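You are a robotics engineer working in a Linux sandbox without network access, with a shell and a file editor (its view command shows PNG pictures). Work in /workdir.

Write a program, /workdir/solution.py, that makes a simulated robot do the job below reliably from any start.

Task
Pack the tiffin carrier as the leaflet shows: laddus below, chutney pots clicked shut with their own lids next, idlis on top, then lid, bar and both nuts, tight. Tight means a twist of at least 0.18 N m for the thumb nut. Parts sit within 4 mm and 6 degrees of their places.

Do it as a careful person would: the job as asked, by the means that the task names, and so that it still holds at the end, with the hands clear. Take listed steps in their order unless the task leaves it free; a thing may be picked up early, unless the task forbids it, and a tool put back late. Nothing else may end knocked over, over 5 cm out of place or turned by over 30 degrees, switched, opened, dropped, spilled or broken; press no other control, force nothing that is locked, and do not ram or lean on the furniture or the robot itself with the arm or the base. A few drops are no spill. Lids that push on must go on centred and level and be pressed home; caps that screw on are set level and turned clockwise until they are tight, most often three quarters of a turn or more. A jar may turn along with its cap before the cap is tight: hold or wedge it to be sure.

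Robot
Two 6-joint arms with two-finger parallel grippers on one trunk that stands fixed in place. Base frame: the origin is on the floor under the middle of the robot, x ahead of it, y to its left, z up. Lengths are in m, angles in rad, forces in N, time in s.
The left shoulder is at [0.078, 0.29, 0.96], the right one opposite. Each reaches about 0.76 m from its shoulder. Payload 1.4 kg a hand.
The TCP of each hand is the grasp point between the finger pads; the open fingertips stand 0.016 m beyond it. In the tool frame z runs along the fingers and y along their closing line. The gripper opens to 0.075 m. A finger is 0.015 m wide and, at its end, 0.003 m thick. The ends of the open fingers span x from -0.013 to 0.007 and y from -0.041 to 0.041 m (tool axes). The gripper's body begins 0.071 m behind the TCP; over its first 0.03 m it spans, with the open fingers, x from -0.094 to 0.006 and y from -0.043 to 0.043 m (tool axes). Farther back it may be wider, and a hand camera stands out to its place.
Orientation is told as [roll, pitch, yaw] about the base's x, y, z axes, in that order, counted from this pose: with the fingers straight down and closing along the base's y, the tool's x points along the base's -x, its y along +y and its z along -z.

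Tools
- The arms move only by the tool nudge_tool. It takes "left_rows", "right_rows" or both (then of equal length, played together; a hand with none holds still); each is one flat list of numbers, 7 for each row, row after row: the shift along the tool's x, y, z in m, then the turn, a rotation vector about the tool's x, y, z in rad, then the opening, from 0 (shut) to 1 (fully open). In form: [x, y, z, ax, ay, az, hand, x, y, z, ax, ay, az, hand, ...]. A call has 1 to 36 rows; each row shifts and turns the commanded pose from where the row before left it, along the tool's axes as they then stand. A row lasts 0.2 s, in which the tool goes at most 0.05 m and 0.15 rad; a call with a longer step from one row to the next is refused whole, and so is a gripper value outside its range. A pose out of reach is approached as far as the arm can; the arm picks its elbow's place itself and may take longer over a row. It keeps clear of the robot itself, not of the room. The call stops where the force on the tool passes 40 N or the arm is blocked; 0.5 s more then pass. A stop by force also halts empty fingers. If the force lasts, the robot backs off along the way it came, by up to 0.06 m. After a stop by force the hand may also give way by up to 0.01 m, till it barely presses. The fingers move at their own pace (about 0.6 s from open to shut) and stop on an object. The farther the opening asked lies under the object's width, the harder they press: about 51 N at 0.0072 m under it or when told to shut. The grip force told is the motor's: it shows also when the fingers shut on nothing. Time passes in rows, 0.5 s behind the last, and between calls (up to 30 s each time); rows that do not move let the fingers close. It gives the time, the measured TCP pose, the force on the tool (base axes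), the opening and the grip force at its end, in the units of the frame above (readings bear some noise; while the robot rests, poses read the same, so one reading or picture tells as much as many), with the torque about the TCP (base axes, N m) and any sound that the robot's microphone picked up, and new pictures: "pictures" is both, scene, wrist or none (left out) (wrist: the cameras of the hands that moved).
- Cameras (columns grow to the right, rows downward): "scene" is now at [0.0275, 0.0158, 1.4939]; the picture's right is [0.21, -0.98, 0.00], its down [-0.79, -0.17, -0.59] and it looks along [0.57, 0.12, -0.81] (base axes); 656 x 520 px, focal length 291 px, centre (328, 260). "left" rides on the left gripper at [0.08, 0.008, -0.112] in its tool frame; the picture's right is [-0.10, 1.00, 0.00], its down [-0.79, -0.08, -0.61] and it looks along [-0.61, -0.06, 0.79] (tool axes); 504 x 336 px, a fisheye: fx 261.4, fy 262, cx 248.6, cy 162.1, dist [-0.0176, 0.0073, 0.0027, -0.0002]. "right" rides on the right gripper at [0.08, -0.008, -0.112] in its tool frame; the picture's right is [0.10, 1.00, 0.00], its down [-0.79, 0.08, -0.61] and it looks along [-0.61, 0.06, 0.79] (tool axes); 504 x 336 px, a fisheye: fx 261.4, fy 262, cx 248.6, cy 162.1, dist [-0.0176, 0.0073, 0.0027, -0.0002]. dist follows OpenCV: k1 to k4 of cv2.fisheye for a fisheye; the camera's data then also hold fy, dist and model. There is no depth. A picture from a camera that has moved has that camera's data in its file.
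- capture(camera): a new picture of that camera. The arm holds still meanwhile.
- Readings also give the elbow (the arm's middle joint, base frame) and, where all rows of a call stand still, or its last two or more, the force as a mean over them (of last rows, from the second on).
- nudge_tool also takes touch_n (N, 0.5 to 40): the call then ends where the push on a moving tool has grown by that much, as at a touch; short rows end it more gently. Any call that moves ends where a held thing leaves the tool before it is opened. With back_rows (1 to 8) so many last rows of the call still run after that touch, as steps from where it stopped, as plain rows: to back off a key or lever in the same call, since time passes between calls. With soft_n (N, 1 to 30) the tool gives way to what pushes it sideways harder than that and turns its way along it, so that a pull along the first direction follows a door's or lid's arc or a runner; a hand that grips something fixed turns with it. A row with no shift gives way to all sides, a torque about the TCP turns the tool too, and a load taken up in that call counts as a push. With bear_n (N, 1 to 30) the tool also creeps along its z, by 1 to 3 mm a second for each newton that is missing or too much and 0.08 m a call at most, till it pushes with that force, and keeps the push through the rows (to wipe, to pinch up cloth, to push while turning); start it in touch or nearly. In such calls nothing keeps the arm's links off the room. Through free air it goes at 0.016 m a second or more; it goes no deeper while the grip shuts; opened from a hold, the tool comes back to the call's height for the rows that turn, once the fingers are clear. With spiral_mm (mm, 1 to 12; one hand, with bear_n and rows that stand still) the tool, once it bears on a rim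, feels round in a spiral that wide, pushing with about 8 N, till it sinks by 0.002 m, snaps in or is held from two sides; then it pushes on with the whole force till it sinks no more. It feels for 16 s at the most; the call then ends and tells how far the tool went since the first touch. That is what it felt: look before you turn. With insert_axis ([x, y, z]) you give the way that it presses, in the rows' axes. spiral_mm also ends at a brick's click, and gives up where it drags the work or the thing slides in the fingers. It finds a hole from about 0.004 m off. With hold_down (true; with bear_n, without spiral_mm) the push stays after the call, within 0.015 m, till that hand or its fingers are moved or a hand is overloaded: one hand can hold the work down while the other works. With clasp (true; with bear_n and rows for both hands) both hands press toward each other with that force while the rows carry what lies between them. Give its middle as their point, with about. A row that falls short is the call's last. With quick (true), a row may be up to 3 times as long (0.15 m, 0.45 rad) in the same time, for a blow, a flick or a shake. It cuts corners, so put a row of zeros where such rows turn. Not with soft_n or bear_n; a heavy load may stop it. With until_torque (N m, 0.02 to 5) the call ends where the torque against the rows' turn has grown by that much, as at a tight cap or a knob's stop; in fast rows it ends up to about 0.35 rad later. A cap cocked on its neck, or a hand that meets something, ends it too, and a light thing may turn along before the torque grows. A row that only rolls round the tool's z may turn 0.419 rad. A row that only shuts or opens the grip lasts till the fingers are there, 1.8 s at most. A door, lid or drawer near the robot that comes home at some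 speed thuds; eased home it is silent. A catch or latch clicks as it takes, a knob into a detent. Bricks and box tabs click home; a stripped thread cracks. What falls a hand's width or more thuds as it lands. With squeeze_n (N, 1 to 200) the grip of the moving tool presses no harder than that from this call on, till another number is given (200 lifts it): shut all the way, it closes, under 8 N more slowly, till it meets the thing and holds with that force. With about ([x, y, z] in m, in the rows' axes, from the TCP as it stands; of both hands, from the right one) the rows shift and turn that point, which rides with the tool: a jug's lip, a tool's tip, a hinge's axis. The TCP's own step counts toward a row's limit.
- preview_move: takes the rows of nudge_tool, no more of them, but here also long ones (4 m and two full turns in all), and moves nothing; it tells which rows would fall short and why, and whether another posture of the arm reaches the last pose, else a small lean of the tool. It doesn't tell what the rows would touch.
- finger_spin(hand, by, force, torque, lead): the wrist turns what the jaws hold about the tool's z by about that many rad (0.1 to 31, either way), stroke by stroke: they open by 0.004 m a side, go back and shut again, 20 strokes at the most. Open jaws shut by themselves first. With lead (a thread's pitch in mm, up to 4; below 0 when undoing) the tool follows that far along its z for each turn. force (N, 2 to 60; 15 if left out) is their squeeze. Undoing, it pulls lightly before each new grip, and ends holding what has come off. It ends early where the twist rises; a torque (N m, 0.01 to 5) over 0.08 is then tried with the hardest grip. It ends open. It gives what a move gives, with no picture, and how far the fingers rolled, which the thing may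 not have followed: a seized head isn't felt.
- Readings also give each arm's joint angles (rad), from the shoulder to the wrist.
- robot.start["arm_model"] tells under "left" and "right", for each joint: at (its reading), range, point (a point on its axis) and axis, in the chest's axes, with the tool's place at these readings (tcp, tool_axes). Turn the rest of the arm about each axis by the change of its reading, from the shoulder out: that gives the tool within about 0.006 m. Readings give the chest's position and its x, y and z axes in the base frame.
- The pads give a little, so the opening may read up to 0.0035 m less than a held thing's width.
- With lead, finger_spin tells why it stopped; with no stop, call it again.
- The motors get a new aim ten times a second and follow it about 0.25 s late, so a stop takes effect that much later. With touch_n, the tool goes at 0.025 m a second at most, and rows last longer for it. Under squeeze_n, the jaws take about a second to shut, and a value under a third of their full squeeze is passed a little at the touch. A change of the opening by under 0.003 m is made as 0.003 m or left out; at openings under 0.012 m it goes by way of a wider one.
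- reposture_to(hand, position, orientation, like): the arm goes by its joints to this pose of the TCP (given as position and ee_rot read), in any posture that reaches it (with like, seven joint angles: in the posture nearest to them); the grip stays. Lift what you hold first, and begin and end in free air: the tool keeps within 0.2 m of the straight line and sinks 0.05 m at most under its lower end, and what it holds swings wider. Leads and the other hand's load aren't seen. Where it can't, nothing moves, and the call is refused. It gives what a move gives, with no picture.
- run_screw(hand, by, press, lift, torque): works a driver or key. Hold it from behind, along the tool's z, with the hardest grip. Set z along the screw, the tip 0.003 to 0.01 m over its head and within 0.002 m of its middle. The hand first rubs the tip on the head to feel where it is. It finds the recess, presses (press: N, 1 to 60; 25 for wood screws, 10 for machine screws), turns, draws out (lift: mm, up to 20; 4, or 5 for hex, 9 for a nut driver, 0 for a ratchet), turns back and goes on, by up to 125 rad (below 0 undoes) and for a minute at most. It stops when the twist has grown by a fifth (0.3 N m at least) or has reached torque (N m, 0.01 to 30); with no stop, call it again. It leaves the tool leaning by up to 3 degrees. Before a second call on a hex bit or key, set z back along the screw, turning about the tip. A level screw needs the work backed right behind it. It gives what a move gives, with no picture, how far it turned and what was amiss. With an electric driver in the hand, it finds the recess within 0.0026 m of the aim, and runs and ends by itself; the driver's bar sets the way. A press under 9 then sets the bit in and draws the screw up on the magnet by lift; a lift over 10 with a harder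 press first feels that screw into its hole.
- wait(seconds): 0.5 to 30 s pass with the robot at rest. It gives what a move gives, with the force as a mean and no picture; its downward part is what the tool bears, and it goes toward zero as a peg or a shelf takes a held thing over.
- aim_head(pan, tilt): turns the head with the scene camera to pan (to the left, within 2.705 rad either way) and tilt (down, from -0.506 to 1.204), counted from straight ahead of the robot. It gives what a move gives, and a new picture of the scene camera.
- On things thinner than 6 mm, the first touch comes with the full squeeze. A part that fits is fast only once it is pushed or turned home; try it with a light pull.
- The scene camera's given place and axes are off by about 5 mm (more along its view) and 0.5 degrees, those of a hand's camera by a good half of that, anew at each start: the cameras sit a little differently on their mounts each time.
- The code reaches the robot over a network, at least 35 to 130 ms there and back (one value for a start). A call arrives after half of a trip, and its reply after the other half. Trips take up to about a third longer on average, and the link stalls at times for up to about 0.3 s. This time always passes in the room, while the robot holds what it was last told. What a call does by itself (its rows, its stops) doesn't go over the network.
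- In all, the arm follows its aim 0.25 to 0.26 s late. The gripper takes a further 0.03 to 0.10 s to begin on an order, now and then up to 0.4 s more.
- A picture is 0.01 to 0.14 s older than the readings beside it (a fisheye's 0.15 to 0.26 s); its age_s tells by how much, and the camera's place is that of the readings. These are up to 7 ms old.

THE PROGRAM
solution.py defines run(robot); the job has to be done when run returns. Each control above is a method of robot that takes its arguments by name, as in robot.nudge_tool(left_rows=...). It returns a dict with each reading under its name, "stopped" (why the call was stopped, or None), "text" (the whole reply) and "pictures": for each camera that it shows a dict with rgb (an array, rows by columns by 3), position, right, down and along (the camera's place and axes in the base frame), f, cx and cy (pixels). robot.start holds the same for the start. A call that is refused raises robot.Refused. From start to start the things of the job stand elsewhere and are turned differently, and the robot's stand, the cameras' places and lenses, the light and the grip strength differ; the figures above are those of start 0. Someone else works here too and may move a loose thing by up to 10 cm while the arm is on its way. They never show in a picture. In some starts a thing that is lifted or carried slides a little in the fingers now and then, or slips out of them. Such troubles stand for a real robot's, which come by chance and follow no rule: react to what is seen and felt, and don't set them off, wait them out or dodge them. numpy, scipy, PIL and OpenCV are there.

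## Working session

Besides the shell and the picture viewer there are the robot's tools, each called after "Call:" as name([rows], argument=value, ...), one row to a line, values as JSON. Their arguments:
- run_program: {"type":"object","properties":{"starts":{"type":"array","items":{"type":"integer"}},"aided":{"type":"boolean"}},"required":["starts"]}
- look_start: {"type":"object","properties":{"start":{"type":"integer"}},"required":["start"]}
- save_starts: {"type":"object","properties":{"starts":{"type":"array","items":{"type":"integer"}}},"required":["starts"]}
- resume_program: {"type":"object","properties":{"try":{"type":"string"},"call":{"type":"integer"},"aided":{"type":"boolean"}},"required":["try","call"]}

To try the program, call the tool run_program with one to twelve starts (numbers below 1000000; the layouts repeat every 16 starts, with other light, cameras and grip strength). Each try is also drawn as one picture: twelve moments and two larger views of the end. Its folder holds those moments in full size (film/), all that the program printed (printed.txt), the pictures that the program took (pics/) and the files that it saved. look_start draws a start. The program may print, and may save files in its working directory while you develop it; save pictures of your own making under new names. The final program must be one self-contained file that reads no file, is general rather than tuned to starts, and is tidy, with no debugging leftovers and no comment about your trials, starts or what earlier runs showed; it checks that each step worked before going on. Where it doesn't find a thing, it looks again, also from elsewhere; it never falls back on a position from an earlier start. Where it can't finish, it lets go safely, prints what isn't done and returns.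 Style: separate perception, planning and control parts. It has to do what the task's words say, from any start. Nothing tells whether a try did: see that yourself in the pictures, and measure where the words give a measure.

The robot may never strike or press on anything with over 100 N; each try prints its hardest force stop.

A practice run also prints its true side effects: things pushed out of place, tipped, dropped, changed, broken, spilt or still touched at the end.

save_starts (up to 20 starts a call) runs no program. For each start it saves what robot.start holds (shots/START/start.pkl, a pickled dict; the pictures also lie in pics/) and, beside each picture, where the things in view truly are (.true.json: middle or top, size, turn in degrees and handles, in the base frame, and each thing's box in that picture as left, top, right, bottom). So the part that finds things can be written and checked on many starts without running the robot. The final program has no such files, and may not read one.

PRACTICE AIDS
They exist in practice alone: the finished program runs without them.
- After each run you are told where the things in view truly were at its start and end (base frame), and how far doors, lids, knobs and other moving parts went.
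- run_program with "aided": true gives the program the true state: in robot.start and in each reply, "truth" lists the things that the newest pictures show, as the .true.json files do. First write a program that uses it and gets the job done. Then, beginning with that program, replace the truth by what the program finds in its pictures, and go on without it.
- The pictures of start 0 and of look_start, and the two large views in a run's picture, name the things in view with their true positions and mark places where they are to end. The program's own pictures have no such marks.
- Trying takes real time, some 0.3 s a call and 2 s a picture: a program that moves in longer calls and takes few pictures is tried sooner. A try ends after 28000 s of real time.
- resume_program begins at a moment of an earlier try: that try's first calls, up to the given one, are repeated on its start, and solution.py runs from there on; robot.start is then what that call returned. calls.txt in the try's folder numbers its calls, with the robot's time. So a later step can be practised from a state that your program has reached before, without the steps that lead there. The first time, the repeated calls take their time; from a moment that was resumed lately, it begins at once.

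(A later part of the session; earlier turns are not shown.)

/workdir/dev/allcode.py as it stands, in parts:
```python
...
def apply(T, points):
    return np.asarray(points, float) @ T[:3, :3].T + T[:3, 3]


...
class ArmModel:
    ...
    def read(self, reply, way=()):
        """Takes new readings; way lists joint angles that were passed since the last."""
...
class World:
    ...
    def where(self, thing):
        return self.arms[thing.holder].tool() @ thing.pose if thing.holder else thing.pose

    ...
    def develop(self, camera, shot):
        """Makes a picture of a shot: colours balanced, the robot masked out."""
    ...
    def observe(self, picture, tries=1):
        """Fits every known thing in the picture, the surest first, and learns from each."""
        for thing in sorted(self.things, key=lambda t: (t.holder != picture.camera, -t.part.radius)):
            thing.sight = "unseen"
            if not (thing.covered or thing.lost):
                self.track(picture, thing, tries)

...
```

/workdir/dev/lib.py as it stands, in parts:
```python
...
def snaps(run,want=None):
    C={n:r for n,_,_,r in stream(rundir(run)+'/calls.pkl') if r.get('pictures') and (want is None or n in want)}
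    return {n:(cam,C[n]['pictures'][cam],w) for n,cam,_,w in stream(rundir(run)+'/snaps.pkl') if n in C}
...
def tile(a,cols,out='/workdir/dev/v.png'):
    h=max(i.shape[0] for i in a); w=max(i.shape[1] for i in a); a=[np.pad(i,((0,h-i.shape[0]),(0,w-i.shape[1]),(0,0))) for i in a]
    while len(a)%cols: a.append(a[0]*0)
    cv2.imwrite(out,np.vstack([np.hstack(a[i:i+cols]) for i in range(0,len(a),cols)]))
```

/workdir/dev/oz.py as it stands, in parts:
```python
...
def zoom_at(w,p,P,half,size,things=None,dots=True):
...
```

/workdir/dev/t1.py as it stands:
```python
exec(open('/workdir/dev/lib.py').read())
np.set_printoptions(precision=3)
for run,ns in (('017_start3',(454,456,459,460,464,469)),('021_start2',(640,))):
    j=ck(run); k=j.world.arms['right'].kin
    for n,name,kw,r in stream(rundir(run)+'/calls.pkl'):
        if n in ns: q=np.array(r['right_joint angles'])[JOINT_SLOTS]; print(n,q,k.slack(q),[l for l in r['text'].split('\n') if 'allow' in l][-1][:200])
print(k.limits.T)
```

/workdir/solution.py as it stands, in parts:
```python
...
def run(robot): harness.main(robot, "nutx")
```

```bash
cd /workdir && sed -n 40,125p src/e_world.py; cat dev/harness.py; cat dev/trial.py; cat dev/lib.py
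```

```text
        self.slot = slot
        self.holder = None
        self.packed = False     # moves along with the frame
        self.done = False       # is where the leaflet wants it
        self.covered = False    # no longer worth looking for
        self.home = T           # where it last stood loose
        self.lost = False
        self.sight = "unseen"   # in the last picture: "seen", "missed" or "unseen"
        self.share = 0.0
        self.credit = 0         # times seen, less times missed

    def __repr__(self):
        return self.part.name

    @property
    def opening(self):
        """Of the fingers on their way to it."""
        return self.part.width + (self.part.release + 0.002 if self.packed else self.part.spare)


class World:
    def __init__(self, start):
        self.arms = {hand: ArmModel(start, hand) for hand in HANDS}
        self.slots = {"left": slice(0, 36), "right": slice(36, 72), "scene": slice(72, 78)}
        self.doubt = np.diag(np.r_[ArmModel.SPREAD, ArmModel.SPREAD, 0.005, 0.005, 0.008, [0.01] * 3] ** 2)
        self.scene_error = np.zeros(6)
        self.last_q = {hand: arm.q for hand, arm in self.arms.items()}
        self.gains = {camera: (np.ones(3), 0) for camera in self.slots}
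        self.things = []

    # ---- state ----

    def add(self, part, T, spread):
        n = len(self.doubt)
        self.things.append(Thing(part, T, slice(n, n + 6)))
        self.doubt = np.pad(self.doubt, (0, 6))
        self.doubt[n:, n:] = np.diag(spread ** 2)
        return self.things[-1]

    def remove(self, thing):
        self.things.remove(thing)
        self.doubt[thing.slot] = 0
        self.doubt[:, thing.slot] = 0

    def state(self):
        return (self.doubt.copy(), self.scene_error, [arm.errors.copy() for arm in self.arms.values()],
                [thing.pose for thing in self.things])

    def restore(self, state):
        """Forgets what was learnt since that state."""
        self.doubt, self.scene_error = state[0].copy(), state[1]
        for arm, errors in zip(self.arms.values(), state[2]):
            arm.errors = errors.copy()
        for thing, T in zip(self.things, state[3]):
            thing.pose = T

    def all(self, kind):
        return [thing for thing in self.things if isinstance(thing.part, kind)]

    def where(self, thing):
        return self.arms[thing.holder].tool() @ thing.pose if thing.holder else thing.pose

    def camera(self, picture):
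        if picture.camera == "scene":
            return picture.stated @ small_move(self.scene_error)
        return self.arms[picture.camera].camera()

    def cans(self, without=()):
        """Bulk of the things, in the base frame."""
        return np.vstack([placed_cans([], np.eye(4))] + [placed_cans(thing.part.cans(), self.where(thing))
                                                         for thing in self.things if not (thing in without or thing.lost)])

    def ground(self, point):
        """Height of the tray or table under a point."""
        for tray in self.all(Tray):
            x, y, _ = np.abs(apply(inverse(tray.pose), point))
            if x < TRAY_HALF_X and y < TRAY_HALF_Y:
                return TABLE_Z + TRAY_FLOOR
        return TABLE_Z

    def hand_motion(self, hand):
        J = np.zeros((6, len(self.doubt)))
        if hand:
            J[:, self.slots[hand]] = self.arms[hand].sensitivity()
        return J

"""Dev only: logs calls, snapshots the world at each picture, checkpoints the job for resume_program."""
import pickle, time, glob, os, traceback, builtins
import allcode
from allcode import *
np.set_printoptions(precision=1, suppress=True, linewidth=220)
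STD = ('clock', 'left_', 'right_', 'chest', 'head pan', 'stops so', 'left joints allow', 'right joints allow', 'taken')
class Proxy:
    def __init__(s, robot): s._r = robot; s.start = robot.start; s.Refused = robot.Refused; s.n = 0; s.clock = robot.start['clock']; s.log = open('calls.pkl', 'wb'); s.truth = {}; s.seen = []; s.job = None
    def __reduce__(s): return (str, ('robot',))
    def __getattr__(s, name):
        def call(**kw):
            r = getattr(s._r, name)(**kw); s.n += 1; s.clock = r.get('clock', s.clock)
            if r.get('truth'): s.truth = s.seen = r['truth']
            ex = [l for l in r['text'].split('\n') if not l.startswith(STD)]
            if ex or r.get('stopped'): say('   >>', name, r.get('stopped'), ex)
            pickle.dump((s.n, name, kw, r), s.log); s.log.flush()
            return r
        return call
R = None; VERBOSE = dict(move=True, look=True)
def say(*a): print('[%d]' % R.n, *a, file=LOG, flush=True)
def tell(*a): say(*a); print('[%d]' % R.n, *a)
def mm(v): return np.round(np.asarray(v) * 1e3, 1)
def instrument():
    snaps = open('snaps.pkl', 'wb'); moves = open('moves.pkl', 'wb')
    develop, observe = World.develop, World.observe
    def develop2(w, cam, shot):
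        pickle.dump((R.n, cam, None, w), snaps); snaps.flush(); return develop(w, cam, shot)
    def observe2(w, p, tries=1):
        c0 = w.camera(p); before = {t: t.pose for t in w.things}; observe(w, p, tries); d = move_of(inverse(c0) @ w.camera(p))
        def one(t):
            g = gap(before[t], t.pose)
            return '%s%s%.0f%s' % (t.part.name[:3] + ('C' if isinstance(t.part, Cap) else ''), {'seen': ':', 'missed': '!'}[t.sight], t.share * 100, '(%.1f,%.1f)' % (g[0] * 1e3, np.degrees(g[1])) if g[0] > .0007 or t.holder else '')
        if VERBOSE['look']: say('look', p.camera[0], 'cam %.1fmm %.2fdeg' % (np.linalg.norm(d[:3]) * 1e3, np.degrees(np.linalg.norm(d[3:]))), ' '.join(one(t) for t in w.things if t.sight != 'unseen'))
    World.develop, World.observe = develop2, observe2
    fj, pulse, settle = Hand.follow_joints, Hand.pulse, Hand.settle
    def fj2(h, way, free=True):
        q0, st = h.arm.q, h.friction.state.copy(); fj(h, way, free); k = h.arm.kin; e = h.arm.q - way[-1]; T = k.tool(way[-1]); A = k.tool(h.arm.q)
        pickle.dump((R.n, 'follow', h.name, way, h.arm.q, st, h.friction.state.copy(), str(h.held)), moves); moves.flush()
        if VERBOSE['move']: say('  move', h.name[0], len(way), mm(h.at[:3, 3]).round(), 'err', mm(A[:3, 3] - T[:3, 3]), '%.1fdeg' % np.degrees(gap(A, T)[1]), 'dq', mm(e).round(), 'bend %.2f' % (h.arm.q[2] + k.zero[2] + np.pi / 2), 'F', h.reply[h.name + '_ft_force'], 'w', mm(h.width))
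    def pulse2(h, step):
        q0, st = h.arm.q, h.friction.stick.copy(); pulse(h, step)
        pickle.dump((R.n, 'pulse', h.name, q0, step, h.arm.q, st, h.friction.state.copy(), str(h.held)), moves); moves.flush()
        if VERBOSE['move']: say('     pulse', mm(step), 'got', mm(h.arm.q - q0))
    def settle2(h, goal, tol, point=np.zeros(3), tries=12):
        n = R.n; e0 = tol.error(h.at, goal, point) * tol.limits; ok = settle(h, goal, tol, point, tries)
        say('  settle', ok, R.n - n, 'pulses', mm(e0), '->', mm(tol.error(h.at, goal, point) * tol.limits)); return ok
    allcode.print = lambda *a: (say if str(a[0]).startswith('twist') else tell)(*a)
    spin = Hand.spin
    def spin2(h, angle, point, push=0.0, **kw):
        T0 = h.at
        try: spin(h, angle, point, push, **kw)
        finally: say('  spin %.2f of %.2f' % (hand_coordinates(h.at)[5] - hand_coordinates(T0)[5], angle), 'err', mm(apply(h.at, point) - apply(T0, point)), 'twist %.2f' % h.twist(point), 'w', mm(h.width), ['%.1f' % ((t.pose[2, 3] - .74) * 1e3) for t in h.world.all(Nut) if t.packed])
    Hand.spin = spin2
    press = Hand.press
    def press2(h, force, point):
        a = apply(h.at, point); r = press(h, force, point); say('  press', force, h.clicked, 'moved', mm(apply(h.at, point) - a), h.reply[h.name + '_ft_force']); return r
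    Hand.press = press2
    leave, approve, locate, dip = Handler.leave, Handler.approve, Handler.locate, Hand.dip_through
    def leave2(j, hand, goal, *a):
        say('  LEAVE', hand.held, mm(move_of(inverse(goal.pose) @ j.world.where(hand.held)))); leave(j, hand, goal, *a)
    def approve2(j, thing, goal):
        say('  APPROVE', thing, mm(move_of(inverse(goal.pose) @ thing.pose)), '%.2f' % thing.share); approve(j, thing, goal)
    def locate2(j, hand, thing):
        say('  LOCATE', thing); locate(j, hand, thing)
    Handler.leave, Handler.approve, Handler.locate = leave2, approve2, locate2
    Hand.follow_joints, Hand.pulse, Hand.settle = fj2, pulse2, settle2
def checkpoint(job, tag):
    pickle.dump((R.n, R.clock, tag, job), open('ck_%04d.pkl' % R.n, 'wb')); say('CHECKPOINT', str(tag)[:30])
def restore(robot):
    for f in sorted(glob.glob('/workdir/runs/*/ck_*.pkl'), reverse=True):
        try: n, clock, tag, job = pickle.load(open(f, 'rb'))
        except Exception: continue
        if abs(clock - robot.start['clock']) < 0.25 and all(np.abs(a.q - np.array(robot.start[h + '_joint angles'])[JOINT_SLOTS]).max() < 0.004 for h, a in job.world.arms.items()):
            job.robot = robot
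            for h in job.hands.values(): h.robot = robot; h.__dict__.setdefault('rounding', np.eye(4))
            robot.n = n; print('restored', f, tag); return job, tag
    raise SystemExit('no checkpoint')
def main(robot, name):
    global R, LOG
    LOG = open('log.txt', 'w'); pickle.dump(robot.start, open('start.pkl', 'wb'))
    R = Proxy(robot); instrument(); t = time.time()
    import trial
    try:
        job, tag = restore(R) if robot.start['clock'] > 0 else (Packer(R), None)
        getattr(trial, name)(job, tag)
    except Exception: traceback.print_exc(file=LOG); LOG.flush(); print(traceback.format_exc()[-500:])
    print('calls', R.n, 'clock', R.clock, 'real %.0f' % (time.time() - t), 'cpu %.0f' % time.process_time())
from harness import *
import harness
def show(job):
    for t in job.world.things: say('  ', t, mm(job.world.where(t)[:3, 3]), '%.1f' % np.degrees(yaw_of(t.pose)), '%.2f' % job.seat_votes.get(t, 0))
def rel(job, thing, goal): return mm(move_of(inverse(goal.pose) @ job.world.where(thing)))
def true_stack(job):
    T = harness.R.seen; f = [x for x in T if x['name'] == 'tiffin frame']
    if not f: return ''
    F = flat_pose(*f[0]['centre'][:2], .74, np.radians(f[0]['yaw'])); out = ['frame %s %s|' % (mm(F[:2, 3]), f[0]['yaw'])]
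    for x in T:
        p = apply(inverse(F), x['centre'])
        if np.hypot(*p[:2]) < .085 and x is not f[0]: out.append('%s(%.0f,%.0f,z%.0f%s%s)' % (x['name'].split()[-1], *(p[:2] * 1e3), (x['foot_top_z'][0] - .74) * 1e3, ',y%.0f' % wrap(x['yaw'] - f[0]['yaw'], 180) if x['size'][0] > .1 or 'nut' in x['name'] else '', ',t%s' % x['tilt'] if x['tilt'] else ''))
    return ' '.join(out)
def steps(job, tag, upto=99):
    try:
        for i, (name, step, *args) in enumerate(job.steps()):
            if i > (-1 if tag is None else tag) and i <= upto:
                say('STEP', i, name); job.persist(step, *args); checkpoint(job, i); say('TRUE', true_stack(job))
        if upto == 99: print('ALL DONE')
    except Setback: print('GAVE UP at', name)
    if upto == 99: job.persist(job.withdraw, tries=3); job.overview()
    print(true_stack(job))
def nutx(job, tag):
    enter = Packer.enter
    def enter2(j, hand, goal, mouth, holes):
        nut = hand.held
        if isinstance(nut.part, Nut) and not getattr(nut, 'tried', 0):
            nut.tried = 1; point = nut.pose[:3, 3]
            try:
                for yaw in (-.7, .7, 0):
                    T = hand.bringing(goal.moved(flat_pose(0, 0, 0, yaw)).above(goal.lift))
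                    if hand.arm.slack(T) > .05: hand.go(T); j.look(hand); say('YAWPIC', yaw)
                for x, y in ((.002, 0), (0, .002), (-.002, 0), (0, -.002)):
                    aim = goal.moved(pose(p=[x, y, 0]))
                    hand.straight(hand.bringing(aim.above(mouth + .004))); j.look(hand)
                    hand.settle(hand.bringing(aim.above(mouth + .002)), LOOSE, nut.pose[:3, 3], 3)
                    before, c0 = rel(j, nut, goal), harness.R.clock
                    r = j.robot.nudge_tool(right_rows=[0.] * 7, bear_n=6, spiral_mm=6, insert_axis=[float(v) for v in hand.at[:3, :3].T @ -EZ])
                    hand.take_readings(r); hand.in_step = False; mid = rel(j, nut, goal); j.look(hand)
                    say('SPIRAL', before, mid, rel(j, nut, goal), '%.0fs' % (r['clock'] - c0), r['right_ft_force'], true_stack(j)[:40])
                    hand.synchronise(); hand.straight(shifted(hand.at, EZ * (mouth + .005 - j.height(nut, goal))), .004, free=False)
            except Setback as e: say('SPIRAL setback', e); raise
        enter(j, hand, goal, mouth, holes)
    Packer.enter = enter2
    steps(job, tag)
import glob, pickle, sys, time
sys.path.insert(0,'/workdir/dev')
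from allcode import *
import allcode
def stream(f):
    with open(f,'rb') as h:
        while True:
            try: yield pickle.load(h)
            except EOFError: return
def rundir(run): return sorted(glob.glob('/workdir/runs/%s*'%run))[0]
def snaps(run,want=None):
    C={n:r for n,_,_,r in stream(rundir(run)+'/calls.pkl') if r.get('pictures') and (want is None or n in want)}
    return {n:(cam,C[n]['pictures'][cam],w) for n,cam,_,w in stream(rundir(run)+'/snaps.pkl') if n in C}
def ck(run,n=''): return pickle.load(open(sorted(glob.glob(rundir(run)+'/ck_%s*.pkl'%n))[-1],'rb'))[3]
np.set_printoptions(precision=2,suppress=True,linewidth=220)
def overlay(w,pic,sc=2,things=None,rot=True):
    im=cv2.resize((255*(np.clip(pic.rgb[...,::-1],0,255)/255.)**.75).astype(np.uint8),None,fx=sc,fy=sc,interpolation=cv2.INTER_CUBIC)
    e=cv2.resize(pic.free,None,fx=sc,fy=sc,interpolation=cv2.INTER_NEAREST); im[cv2.morphologyEx(e,cv2.MORPH_GRADIENT,np.ones((2,2),np.uint8))>0]=(255,200,0)
    for t in things or w.things:
        if t.lost or t.covered: continue
        T=w.where(t); sh=w.shown(pic,t.part,T,[t])
        if not sh.any(): continue
        T=inverse(w.camera(pic))@T; X,D,O,rows=(a[sh] for a in joined(t.part.outline(inverse(T)[:3,3])))
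        at,ta,n=pic.project_edges(apply(T,X),D@T[:3,:3].T,O@T[:3,:3].T); off=pic.seek_edges(at,ta,n,rows,2.0)
        for a,o,f in zip(at,off,pic.is_free(at)):
            if f: cv2.circle(im,tuple(np.round(((a+.5)*sc-.5)*16).astype(int)),int(8+2*sc),(0,255,0) if abs(o)<.8 else (0,0,255),-1,cv2.LINE_AA,shift=4)
    return cv2.rotate(im,cv2.ROTATE_180) if rot and pic.camera!='scene' else im
def tile(a,cols,out='/workdir/dev/v.png'):
    h=max(i.shape[0] for i in a); w=max(i.shape[1] for i in a); a=[np.pad(i,((0,h-i.shape[0]),(0,w-i.shape[1]),(0,0))) for i in a]
    while len(a)%cols: a.append(a[0]*0)
    cv2.imwrite(out,np.vstack([np.hstack(a[i:i+cols]) for i in range(0,len(a),cols)]))
```

```bash
cd /workdir && cat dev/rz.py dev/nutoff.py /tmp/t1.py; cat /tmp/yp.txt | head -40; ls runs | tail -12; nproc; free -g; df -h /workdir | tail -1
```

```text
# usage: rz.py cols half size run:call...  zoom at the rod tip nearest to the hand; raw if half<0
exec(open('/workdir/dev/oz.py').read().split("if __name__")[0])
ims=[]; cols,half,size=[float(a) for a in sys.argv[1:4]]
for spec in sys.argv[4:]:
    run,*ns=spec.split(':'); ns=list(map(int,ns)); S=snaps(run,ns)
    for n in ns:
        cam,shot,w=S[n]; p=w.develop(cam,shot); w.observe(p,2)
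        tip=min(apply(w.all(Frame)[0].pose,[[ROD_X,0,.178],[-ROD_X,0,.178]]),key=lambda q:np.linalg.norm(q-w.arms[cam].tool()[:3,3]))
        im=zoom_at(w,p,tip,abs(half)/1e3,int(size),dots=half>0); cv2.putText(im,'%s %d'%(run[-1],n),(5,18),0,.55,(0,255,255),2); ims.append(im)
tile(ims,int(cols))
exec(open('/workdir/dev/lib.py').read())
import re
for run in sys.argv[1:]:
    lines = open(rundir(run) + '/log.txt').read().split('\n'); on = False; dips = []
    for i, l in enumerate(lines):
        if 'STEP 22' in l: on = True
        if 'STEP 24' in l: on = False
        m = re.match(r'\[(\d+)\]\s+settle (\w+).*-> \[(.*)\]', l)
        if on and m and 'move' in lines[i + 1] and 'look' in lines[i + 2] and re.search(r'w 2[45]', lines[i + 1]):
            z = float(re.search(r'\[[^\]]* (\d+)\.\] err', lines[i + 1]).group(1))
            if 925 < z < 948: dips.append(int(m.group(1)) + 2)
    out = []
    for n, cam, _, w in stream(rundir(run) + '/snaps.pkl'):
        if n in dips:
            nut = [t for t in w.all(Nut) if t.holder][0]; N = w.where(nut)[:3, 3]; F = w.all(Frame)[0].pose
            rod = min(apply(F, [[ROD_X, 0, ROD_TOP], [-ROD_X, 0, ROD_TOP]]), key=lambda p: np.linalg.norm((p - N)[:2])); c = hand_coordinates(w.arms['right'].tool()); d = (N - rod) * 1e3
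            out.append('%s%d(%.1f,%.1f,%.1f)' % ('*' if d[2] < -4 else '', n, d @ heading(c[5]), d @ heading(c[5] + np.pi / 2), d[2]) + (' tilt %.2f lean %.2f\n   ' % (c[4], lean_of(w.where(nut))) if d[2] < -4 else ''))
    print(run, ' '.join(out))
exec(open('/workdir/dev/lib.py').read())
NO=Nut.width+Nut.release
for run in ['022_start2','022_start3','022_start5','022_start7','022_start8']:
    fs=sorted(glob.glob(rundir(run)+'/ck_*.pkl')); 
    for f in fs[::-1]:
        n,c,tag,job=pickle.load(open(f,'rb'))
        if len(job.nuts)==2: break
    w,P=job.world,job.planner
    nuts=dict(zip(HANDS,sorted(job.nuts.values(),key=lambda n:-n.pose[1,3])))
    print(run,tag,[n.pose[:3,3] for n in nuts.values()])
    for name in ('right','left'):
        o=other_hand(name)
        if name=='right': w.arms['right'].q=w.arms['right'].solve(hand_pose(PARKED['right']))
        h=P.steadying_hold(o,nuts[o],NO,nuts[name].pose[:3,3]); T=nuts[o].pose@h; w.arms[o].q=w.arms[o].solve(T); w.arms[o].opening=.025
        out=lambda hand,T: hand_coordinates(T)[5]-bearing(T[:3,3]-w.arms[hand].kin.shoulder)
        print('  hold',o,'tilt %.2f yaw %.2f slack %.2f'%(hand_coordinates(T)[4],out(o,T),w.arms[o].slack(T)),'runs',[int(f.sum())*.05 for _,f in P.holds_round(name,nuts[name],NO)].__repr__()[:0],np.array([f.sum()*.05 for _,f in P.holds_round(name,nuts[name],NO)]))
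        h,a=P.stroke(name,nuts[name],NO,1.4); T=nuts[name].pose@h
        print('  turn',name,'tilt %.2f yaw %.2f angle %.2f slack %.2f'%(hand_coordinates(T)[4],out(name,T),a,w.arms[name].slack(T)))
        w.arms[name].q=w.arms[name].solve(turned_about(T,nuts[name].pose[:3,3],-EZ*a/2))
023_start0:696:698:996:998
023_start1:504:506:747:749
023_start4:531:533:535:686:688
023_start6:581:583:747:749
023_start7:543:545:800:802
023_start9:487:489:680:682
022_start2
022_start3
022_start4
022_start5
022_start7
022_start8
023_start0
023_start1
023_start4
023_start6
023_start7
023_start9
2
               total        used        free      shared  buff/cache   available
Mem:               3           0           2           0           1           3
Swap:              0           0           0
/dev/vda        252G  8.8G   73G  11% /
```

```bash
cd /workdir && cat dev/oz.py && python3 dev/rz.py 6 -22 250 023_start1:504:506:747:749 023_start4:531:533:535:686:688 023_start6:581:583:747:749 023_start7:543:545:800:802 023_start9:487:489:680:682 023_start0:696:698:996
```

```text
# usage: oz.py cols half(mm at the point) size run:call,call:what   zoom on rod tips (raw left, overlay dots)
exec(open('/workdir/dev/lib.py').read())
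def zoom_at(w,p,P,half,size,things=None,dots=True):
    C=inverse(w.camera(p)); c=p.pixel(apply(C,P)); h=half*p.focal[0]/np.linalg.norm(apply(C,P)); s=size/(2*h)
    im=(255*(np.clip(p.rgb[...,::-1],0,255)/255.)**.7).astype(np.uint8)
    im=cv2.warpAffine(im,np.array([[s,0,size/2-s*c[0]],[0,s,size/2-s*c[1]]]),(size,size),flags=cv2.INTER_CUBIC)
    for t in (things or w.things) if dots else []:
        if t.covered: continue
        T=w.where(t); sh=w.shown(p,t.part,T,[t]); T=C@T; X=joined(t.part.outline(inverse(T)[:3,3]))[0][sh]
        for a in p.pixel(apply(T,X)): cv2.circle(im,tuple(np.round(((a-c)*s+size/2)*16).astype(int)),20,(0,255,255) if isinstance(t.part,Frame) else (0,255,0),-1,cv2.LINE_AA,shift=4)
    return cv2.rotate(im,cv2.ROTATE_180) if p.camera!='scene' else im
if __name__=='__main__':
  ims=[]
  for spec in sys.argv[4:]:
    run,*ns=spec.split(':'); ns=list(map(int,ns)); S=snaps(run,ns)
    for n in ns:
        cam,shot,w=S[n]; p=w.develop(cam,shot); w.observe(p,2)
        for s in (1,-1):
            im=zoom_at(w,p,apply(w.all(Frame)[0].pose,[s*ROD_X,0,ROD_TOP-.004]),float(sys.argv[2])/1e3,int(sys.argv[3])); cv2.putText(im,'%d'%n,(5,18),0,.55,(0,255,255),2); ims.append(im)
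  tile(ims,int(sys.argv[1]))
```

View /workdir/dev/v.png

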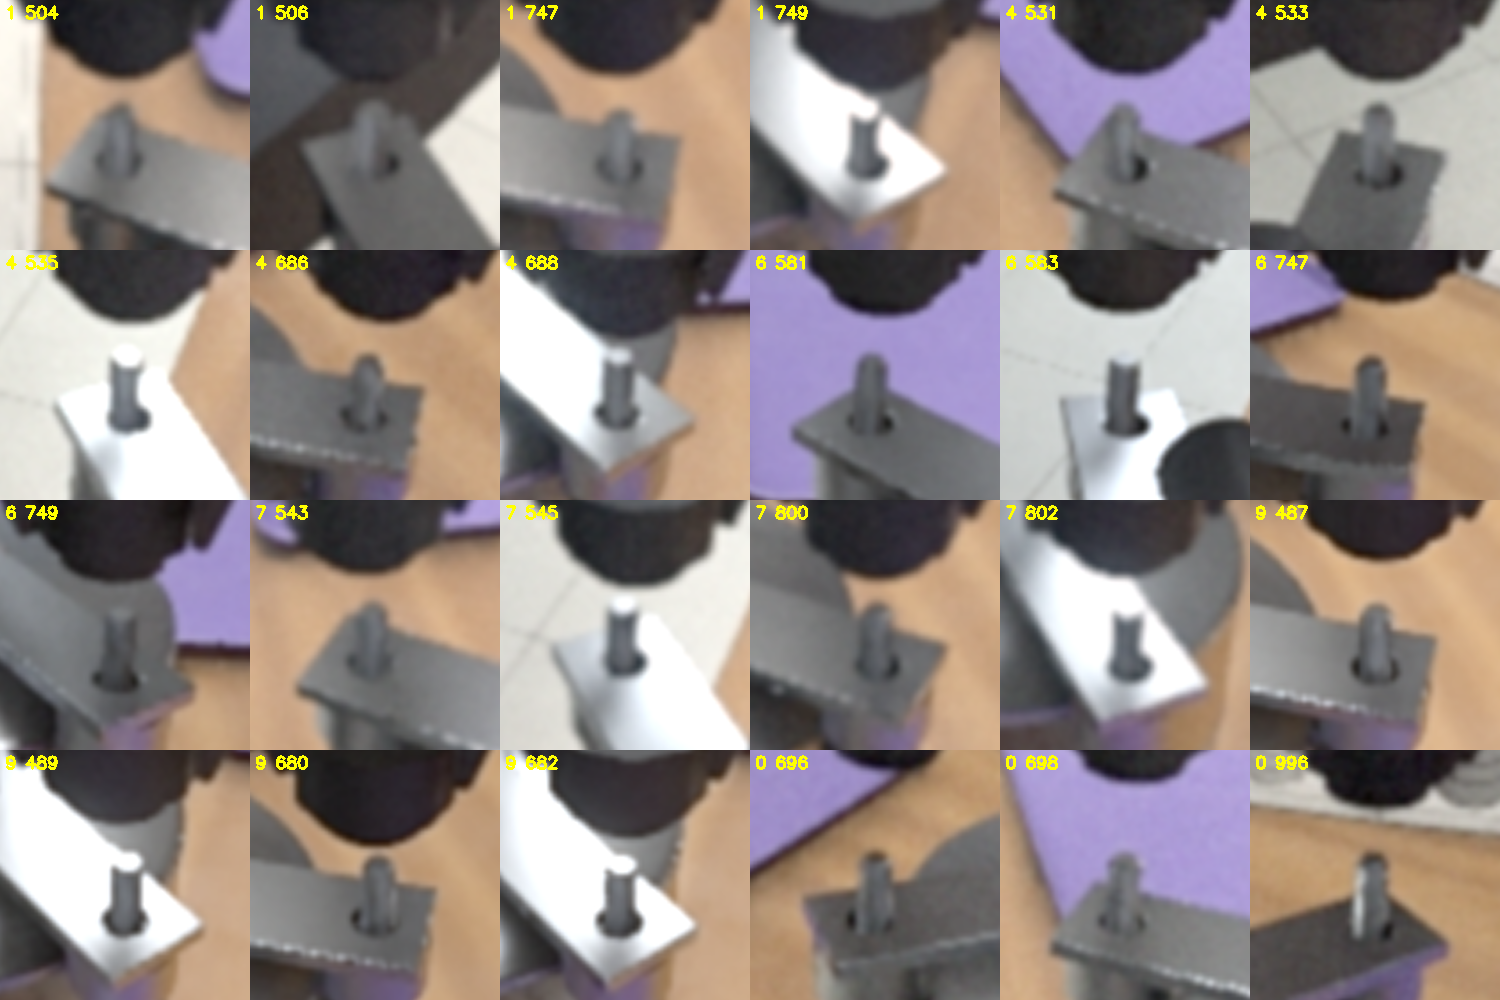

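```bash
cd /workdir && cat dev/sub.py; python3 dev/nutoff.py 022_start2 022_start3 022_start4 022_start5 022_start7 022_start8 023_start0 023_start1 023_start4 023_start6 023_start7 023_start9 2>&1 | cut -c1-400
```

```text
def sub(f,*pairs):
    s=open('/workdir/src/'+f).read()
    for a,b in zip(pairs[::2],pairs[1::2]):
        assert a in s,(f,a); s=s.replace(a,b)
    open('/workdir/src/'+f,'w').write(s)
def between(f,a,b,new):
    s=open('/workdir/src/'+f).read(); i=s.index(a); k=s.index(b,i+1) if b else len(s)
    open('/workdir/src/'+f,'w').write(s[:i]+new+s[k:])
022_start2 *539(0.2,0.6,-7.9) tilt -0.50 lean 0.03
    *652(0.2,0.6,-7.0) tilt -0.50 lean 0.03
   
022_start3 549(0.4,0.6,-0.8) 555(0.0,0.4,-0.5) *562(1.7,-0.5,-8.0) tilt -0.39 lean 0.03
    *651(0.5,-0.9,-8.0) tilt -0.40 lean 0.02
   
022_start4 
022_start5 *594(0.4,0.2,-4.9) tilt -0.50 lean 0.03
    690(-0.1,0.4,-3.8) 697(0.4,0.2,-1.8) 706(1.3,0.9,-1.4) 714(-1.3,1.6,-0.4) 720(-1.3,-1.0,-0.5) *726(1.3,-0.6,-8.3) tilt -0.49 lean 0.03
   
022_start7 525(-0.1,0.4,-1.6) 531(-0.2,0.2,-1.4) 544(1.0,-1.2,-1.4) 553(1.8,0.8,-1.8) 561(-0.9,1.4,-2.0) 568(-1.6,-0.6,-2.3) 585(3.9,0.0,-3.7) 591(0.8,3.5,-2.6) 605(-3.0,-2.0,-2.2) 611(-0.8,-3.6,-1.7) 621(-0.4,0.6,-2.2) 632(-0.3,-0.2,-2.0) 648(1.2,-8.7,-2.2) 659(1.9,0.4,-1.9) 666(-1.6,-2.9,-2.1) 680(-1.8,-2.4,1.0) 688(2.9,-6.3,-1.8) 701(0.4,-3.8,-1.7) 709(-4.0,-4.0,-1.7) 719(-0.9,-4.5,-0.8) 763(0.
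    1026(1.0,2.8,3.1) *1037(0.2,0.4,-4.4) tilt 0.01 lean 0.01
    1044(-3.2,-1.9,7.0) 1056(-1.4,1.0,-1.0) 1066(0.0,1.4,-0.1) 1081(1.3,-1.4,0.9) *1095(1.3,2.4,-7.2) tilt -0.00 lean 0.01
    1102(-5.7,2.4,-2.2) 1109(-9.9,2.2,1.2) 1116(-9.7,0.4,0.9) 1123(-11.0,4.1,3.8) 1132(0.0,-0.1,9.7) *1140(-1.2,-0.7,-5.3) tilt -0.30 lean 0.04
   
022_start8 683(0.4,0.5,-1.3) *690(1.2,-0.4,-8.1) tilt -0.39 lean 0.02
    809(-0.1,-0.4,0.1) 815(-0.0,0.0,-1.2) 822(1.3,-2.5,-0.8) 827(1.7,1.2,-1.0) 832(-1.4,1.1,-2.1) 837(-1.1,-0.9,-2.8) 847(3.6,0.6,-1.6) 853(-0.4,4.0,-1.7) 858(-3.5,0.0,-1.7) 868(-0.1,-3.4,-1.9) 876(0.4,-0.1,-2.6) 882(-0.1,0.8,-2.1) 889(1.1,-0.4,-2.6) 895(1.9,1.7,-2.1) 903(-1.3,2.0,-1.9) *909(-0.4,-1.1,-8.6) tilt -0.40 lean 0.02
   
023_start0 736(0.3,-0.6,1.0) 746(0.2,-0.7,0.4) 754(2.0,-0.7,1.3) 768(0.8,1.3,0.6) *774(-1.7,1.4,-7.4) tilt -0.67 lean 0.02
    1037(0.5,-1.4,0.5) 1045(0.9,-0.3,0.4) 1059(2.7,-2.2,0.7) 1067(1.9,1.5,0.3) *1079(-1.1,2.0,-4.8) tilt -0.98 lean 0.01
   
023_start1 542(0.3,-0.0,-0.3) 549(0.2,-0.3,-0.7) 554(-0.2,-2.2,-0.6) 559(1.2,0.1,-0.8) 565(0.1,1.8,-0.7) 572(-2.2,-1.1,-0.7) 581(3.2,-2.4,-0.7) 587(1.5,2.6,-0.5) 593(-2.9,1.6,-0.4) 600(-1.6,-3.2,-0.4) 611(0.1,0.1,-0.6) 618(-0.4,-0.1,-0.2) 625(0.6,-2.0,-0.1) *631(3.2,-1.1,-8.3) tilt -0.49 lean 0.02
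    782(-0.1,-0.3,0.9) 789(0.7,-0.2,0.9) 797(1.9,-0.9,0.8) 804(0.8,1.8,0.5) 810(-1.9,0.3,-0.2) 820(-0.6,-2.6,0.7) 825(3.0,1.9,0.8) 832(-0.6,3.3,-0.4) 838(-2.7,-1.7,0.8) 845(1.6,-3.1,0.6) 853(0.1,0.2,-0.3) 859(-0.4,0.3,-0.3) 865(2.3,0.2,0.6) 870(-0.2,1.6,-1.1) 876(-1.4,1.1,-1.0) 883(-0.8,-2.2,0.4) 889(3.5,1.6,0.5) *894(-1.3,1.9,-7.2) tilt -0.38 lean 0.02
   
023_start4 572(0.3,0.0,-0.2) *578(1.0,-0.7,-6.5) tilt -0.45 lean 0.02
    *724(-6.5,-4.5,-6.4) tilt -0.35 lean 0.03
   
023_start6 621(0.4,-0.1,1.6) 628(-0.1,-0.4,1.4) *634(3.6,-0.3,-6.4) tilt -0.69 lean 0.02
    785(0.3,-0.9,1.6) 793(0.3,-0.0,1.7) 798(2.1,-0.5,1.4) 804(0.3,1.8,1.7) 811(-1.5,-0.4,1.6) 816(1.2,-3.1,1.8) 821(3.2,2.0,1.3) 826(-1.6,1.8,1.7) 832(-2.0,-3.1,1.4) 837(2.7,-3.2,1.5) 843(0.7,-0.6,4.4) 848(0.4,-0.3,1.8) 857(0.5,-0.2,1.8) 864(2.8,-0.5,1.9) 872(0.1,1.7,1.7) 878(-1.2,0.2,1.7) 888(1.0,-2.4,1.6) 895(3.7,2.4,1.5) 903(-1.5,2.4,1.9) 909(-1.9,-3.3,1.6) 915(3.0,-2.7,1.7) 941(-0.6,1.8,1.7) 9
   
023_start7 583(0.5,0.1,-0.5) 591(-0.1,-0.4,-0.2) 600(1.3,-1.7,-0.2) 605(2.1,0.6,-0.2) 611(-0.7,2.4,-0.0) 624(-1.8,-1.3,-0.1) 633(3.4,-1.1,-0.0) 639(0.5,3.0,0.0) 648(-2.6,0.6,-0.1) 653(-0.5,-3.4,-0.2) 665(-0.8,0.9,2.7) 672(-0.1,-0.1,-0.3) 681(0.9,0.1,-0.8) *687(2.3,-0.5,-8.2) tilt -0.51 lean 0.02
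    *837(-0.4,-4.1,-7.7) tilt -0.41 lean 0.01
   
023_start9 523(-0.0,-0.1,-0.9) 531(-0.1,-0.0,-0.5) 537(1.0,-1.6,-0.7) 542(2.4,0.9,-0.9) 549(-0.4,2.4,-1.6) 868(0.5,0.0,3.6) *872(1.1,1.1,-8.6) tilt -0.37 lean 0.03
   
```

```bash
cd /workdir && awk '/STEP 22/{f=1} /STEP 23/{f=0} f' runs/022_start3/log.txt | grep -v pulse\ | cut -c1-200 | head -70
```

```text
[530] STEP 22 putting on a nut
[531]   move r 22 [ 593. -377.  803.] err [2.5 1.2 1.3] 0.4deg dq [  2.   7. -18.   7.  -2.  -3.] bend 0.68 F [1.4, 0.0, -0.2] w 39.5
[532] look r cam 0.3mm 0.10deg tra:100 nut:92 nut:100
[533]   move r 7 [ 591. -378.  768.] err [ 0.2 -0.3 -0. ] 0.3deg dq [-1.  1. -1. -0. -1.  4.] bend 0.75 F [-4.9, 1.0, -1.4] w 39.5
[533]   settle True 0 pulses [-0.1  0.3 -0.9 -2.4  0.3  4.7] -> [-0.1  0.3 -0.9 -2.4  0.3  4.7]
[534] look r cam 0.7mm 0.08deg tra:100 nut:98 nut:98
[536]   move r 7 [ 591. -378.  805.] err [ 0.3 -0.3  1.4] 0.1deg dq [-0. -1. -4.  3.  1.  0.] bend 0.69 F [4.5, -1.0, 0.1] w 24.0
[537] look r cam 0.3mm 0.05deg tra:100 nut:72(0.5,0.3) nut:100
[539]   move r 38 [327.  -6. 964.] err [ 1.2 -0.2  2.5] 0.9deg dq [ -2. -12.   9. -12.   1.   6.] bend 0.93 F [-6.2, -5.6, -4.0] w 24.0
[540] look r cam 0.6mm 0.11deg tra:100 bar:72 nut:62(0.1,0.2) lid:96
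[541]   settle True 1 pulses [-2.4 -0.6 -2.5 -8.9  8.2  7.7] -> [-0.7 -1.  -0.9 -5.6  4.5 -0.4]
[542]   move r 5 [325.  -6. 949.] err [-0.5 -0.1 -0.5] 0.1deg dq [ 0. -1.  3. -1. -1. -1.] bend 0.99 F [0.7, 0.2, -0.5] w 24.0
[543] look r cam 0.2mm 0.05deg tra:100 bar:77 nut:59(0.2,0.2) lid:100
[547]   settle True 4 pulses [ 1.2  0.6  0.2 -1.4 -5.3 -1.6] -> [  0.1   0.4  -0.   -3.9   1.6 -15.2]
[548]   move r 8 [325.  -6. 944.] err [-0.6  0.9  7.8] 1.1deg dq [  2. -21.   0.   0.  -2.   1.] bend 0.99 F [-0.7, -0.1, 0.4] w 24.0
[549] look r cam 0.4mm 0.04deg tra:96 bar:77 nut:55(0.1,0.2) lid:100
[550]   move r 8 [326.  -5. 958.] err [0.7 0.1 0.7] 0.3deg dq [-1. -2. -0. -2. -1. -2.] bend 0.99 F [2.6, 2.5, 1.4] w 24.0
[551]   move r 5 [326.  -6. 951.] err [ 0.3 -0.6  1.8] 0.3deg dq [-3. -6.  2.  0. -2. -4.] bend 0.99 F [0.0, -0.3, -1.0] w 24.0
[552] look r cam 0.2mm 0.02deg tra:100 bar:74 nut:62(0.1,0.2) lid:100
[553]   settle True 1 pulses [ 0.6  0.5 -2.3 -7.9  1.1 -2.4] -> [ 0.1  0.4  0.9 -3.2 -3.3 -6.6]
[554]   move r 7 [326.  -6. 945.] err [0.  0.6 8.2] 1.2deg dq [  0. -21.  -0.   0.  -2.   0.] bend 0.99 F [-3.9, -3.2, -0.8] w 24.0
[555] look r cam 0.4mm 0.06deg tra:100 bar:77 nut:59(0.1,0.1) lid:100
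[556]   move r 8 [326.  -5. 958.] err [-0.2  0.9  0.3] 0.3deg dq [ 2. -1.  0. -2. -1. -2.] bend 0.99 F [0.1, -0.3, -0.7] w 24.0
[557]   move r 4 [325.  -5. 951.] err [ 0.6 -0.1  1.6] 0.3deg dq [-1. -3. -1. -0. -0.  1.] bend 0.98 F [0.7, -0.1, 0.1] w 24.0
[558] look r cam 0.5mm 0.07deg tra:100 bar:70 nut:62(0.1,0.2) lid:100
[560]   settle True 2 pulses [-0.4  0.8 -1.8 -4.6  2.1  2.7] -> [-0.3  0.3  0.3 -3.7 -2.  -3.7]
[561]   move r 7 [325.  -4. 937.] err [0.5 0.8 0.7] 0.3deg dq [ 0. -2. -1. -2. -1. -2.] bend 0.98 F [-1.2, -1.4, -1.5] w 24.0
[562] look r cam 0.2mm 0.05deg tra:97 nut!28(0.0,0.0) lid:100
[563]   spin -3.24 of -3.25 err [ 0.4 -1.9 -0.8] twist 0.19 w 24.0 []
[568]   spin 3.36 of 3.35 err [-0.3  0.7 -0. ] twist -0.17 w 37.0 ['172.4']
[570]   move r 10 [323.  -4. 936.] err [-0.6  0.1  1.3] 0.3deg dq [ 0. -5.  2. -1. -3.  3.] bend 1.06 F [-0.6, -0.6, -0.4] w 37.0
[571] look r cam 0.1mm 0.02deg tra:100 nut:62 lid:100
[571]   settle True 0 pulses [ 0.6  0.4 -1.1 -4.7 -4.4 -1.2] -> [ 0.6  0.4 -1.1 -4.7 -4.4 -1.2]
[573]   spin -3.40 of -3.40 err [ 0.3 -1.7 -0.7] twist 0.10 w 25.3 ['172.6']
[576]   spin 3.41 of 3.40 err [ 0.7 -1.4 -0.2] twist -0.13 w 37.2 ['172.0']
[578]   move r 3 [323.  -4. 934.] err [-0.5 -0.  -0. ] 0.3deg dq [-0. -3.  5. -4. -3.  4.] bend 1.06 F [-0.6, -1.1, -1.9] w 37.2
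[579] look r cam 0.0mm 0.02deg tra:100 nut!0 lid:100
[579]   settle True 0 pulses [ 0.7  0.1  0.  -2.6 -1.8  4. ] -> [ 0.7  0.1  0.  -2.6 -1.8  4. ]
[581]   spin -3.40 of -3.40 err [ 0.1 -1.2 -0.9] twist 0.11 w 25.0 ['172.0']
[584]   spin 3.40 of 3.40 err [ 2.9 -0.3  0.2] twist -0.11 w 38.0 ['171.5']
[586]   move r 3 [325.  -2. 934.] err [1.3 1.9 0. ] 0.4deg dq [ 0.  3. -5. -5. -1.  2.] bend 1.05 F [-3.0, -1.8, -1.9] w 38.0
[587] look r cam 0.2mm 0.02deg tra:100 bar:60 nut:55 lid:100
[588]   settle True 1 pulses [-2.1 -2.2 -0.3 -6.1  2.3  1.7] -> [-0.7 -1.  -0.6 -3.2 -2.8  8.6]
[590]   spin -3.40 of -3.40 err [-0.9 -1.4 -0.8] twist 0.18 w 25.3 ['171.3']
[593]   spin 3.41 of 3.41 err [ 1.7 -0.9 -0.2] twist -0.12 w 37.2 ['170.8']
[595] look r cam 0.2mm 0.06deg tra:100 bar:60 lid:100
[596]   settle True 1 pulses [ -1.6   0.7  -0.7 -11.2 -11.1  -2.2] -> [ -0.2  -0.2  -0.5  -9.7 -11.6   4.1]
[598]   spin -3.40 of -3.40 err [-0.6 -1.7 -1.1] twist 0.18 w 25.0 ['170.8']
[601]   spin 3.40 of 3.40 err [ 1.2 -1.4  0.7] twist -0.14 w 38.0 ['170.3']
[603]   move r 4 [324.  -5. 933.] err [ 0.8 -0.5  0.2] 0.2deg dq [-1.  0. -1.  0.  3.  2.] bend 1.06 F [-2.1, -2.4, -1.9] w 38.0
[604] look r cam 0.1mm 0.04deg tra:97 bar:71 nut!0 lid:100
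[605]   settle True 1 pulses [-1.5  1.  -0.1  2.3  2.1  9.7] -> [-0.4  0.6 -0.4  3.9  0.7 14.1]
[607]   spin -3.39 of -3.40 err [-0.8 -0.8 -0.6] twist 0.13 w 25.3 ['170.3']
[610]   spin 3.40 of 3.40 err [ 1.8 -2.   0.2] twist -0.10 w 37.2 ['169.7']
[612]   move r 3 [323.  -3. 932.] err [-0.2  0.6  0.3] 0.3deg dq [ 0. -0. -1. -0. -3. -3.] bend 1.07 F [0.1, 0.1, -1.7] w 37.2
[613] look r cam 0.2mm 0.05deg tra:100 nut!0 lid:100
[613]   settle True 0 pulses [ 0.2 -0.2 -0.2 -2.9 -1.2 -2.7] -> [ 0.2 -0.2 -0.2 -2.9 -1.2 -2.7]
[615]   spin -3.40 of -3.40 err [-0.2 -1.5 -0.8] twist 0.10 w 25.0 ['169.7']
[618]   spin 3.40 of 3.40 err [ 0.8 -1.5  0. ] twist -0.13 w 38.0 ['169.2']
[620] look r cam 0.1mm 0.03deg tra:100 bar:76 nut:50 lid:100
[621]   settle True 1 pulses [ -0.8   1.2  -1.  -13.3 -12.4  -1.3] -> [  0.5  -0.3  -1.  -14.6 -11.4 -11.8]
[623]   spin -3.40 of -3.40 err [ 1.2 -2.8 -0.7] twist 0.09 w 25.3 ['169.0']
[626]   spin 3.39 of 3.39 err [ 0.9 -0.6  0.1] twist -0.14 w 37.2 ['168.5']
[628]   move r 4 [323.  -3. 931.] err [0.1 0.3 0.5] 0.2deg dq [ 1. -2.  1. -2.  1.  3.] bend 1.07 F [3.0, 1.8, 0.3] w 37.2
[629] look r cam 0.1mm 0.03deg tra:100 nut:60 lid:100
[629]   settle True 0 pulses [-0.2 -0.1 -0.6 -0.  -1.   3.7] -> [-0.2 -0.1 -0.6 -0.  -1.   3.7]
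[631]   spin -3.40 of -3.40 err [ 0.4 -2.2 -0.6] twist 0.16 w 25.0 ['168.4']
[631] CHECKPOINT 22
[631] TRUE frame [371. -52.] 132.0| tin(-1,-1,z9,y0) tin(-1,-1,z54,y0) tin(-1,-0,z99,y0) lid(-1,-0,z144,y1) laddu(20,19,z14,t4) idli(-23,25,z105) laddu(25,-26,z13,t5) idli(-24,-23,z105) laddu(-26,-23,
```

```bash
cd /workdir && cat > /tmp/nz2.py <<'EOF'
exec(open('/workdir/dev/oz.py').read().split("if __name__")[0])
ims=[]
for spec in sys.argv[1:]:
    run,*ns=spec.split(':'); ns=list(map(int,ns)); S=snaps(run,ns)
    for n in ns:
        cam,shot,w=S[n]; p=w.develop(cam,shot); w.observe(p,2)
        nut=[t for t in w.all(Nut) if t.holder][0]; P=apply(w.where(nut),[0,0,.002])
        p.rgb=255*(np.clip(p.rgb,0,255)/255)**.75
        im=zoom_at(w,p,P,.024,370,things=[nut]); cv2.putText(im,'%s %d %.2f'%(run[-1],n,nut.share),(5,18),0,.55,(0,255,255),2); ims.append(im)
tile(ims,4)
EOF
python3 /tmp/nz2.py 022_start3:540:549 023_start1:504:747 023_start6:581:785 023_start7:543:583
```

```text
(no output)
```

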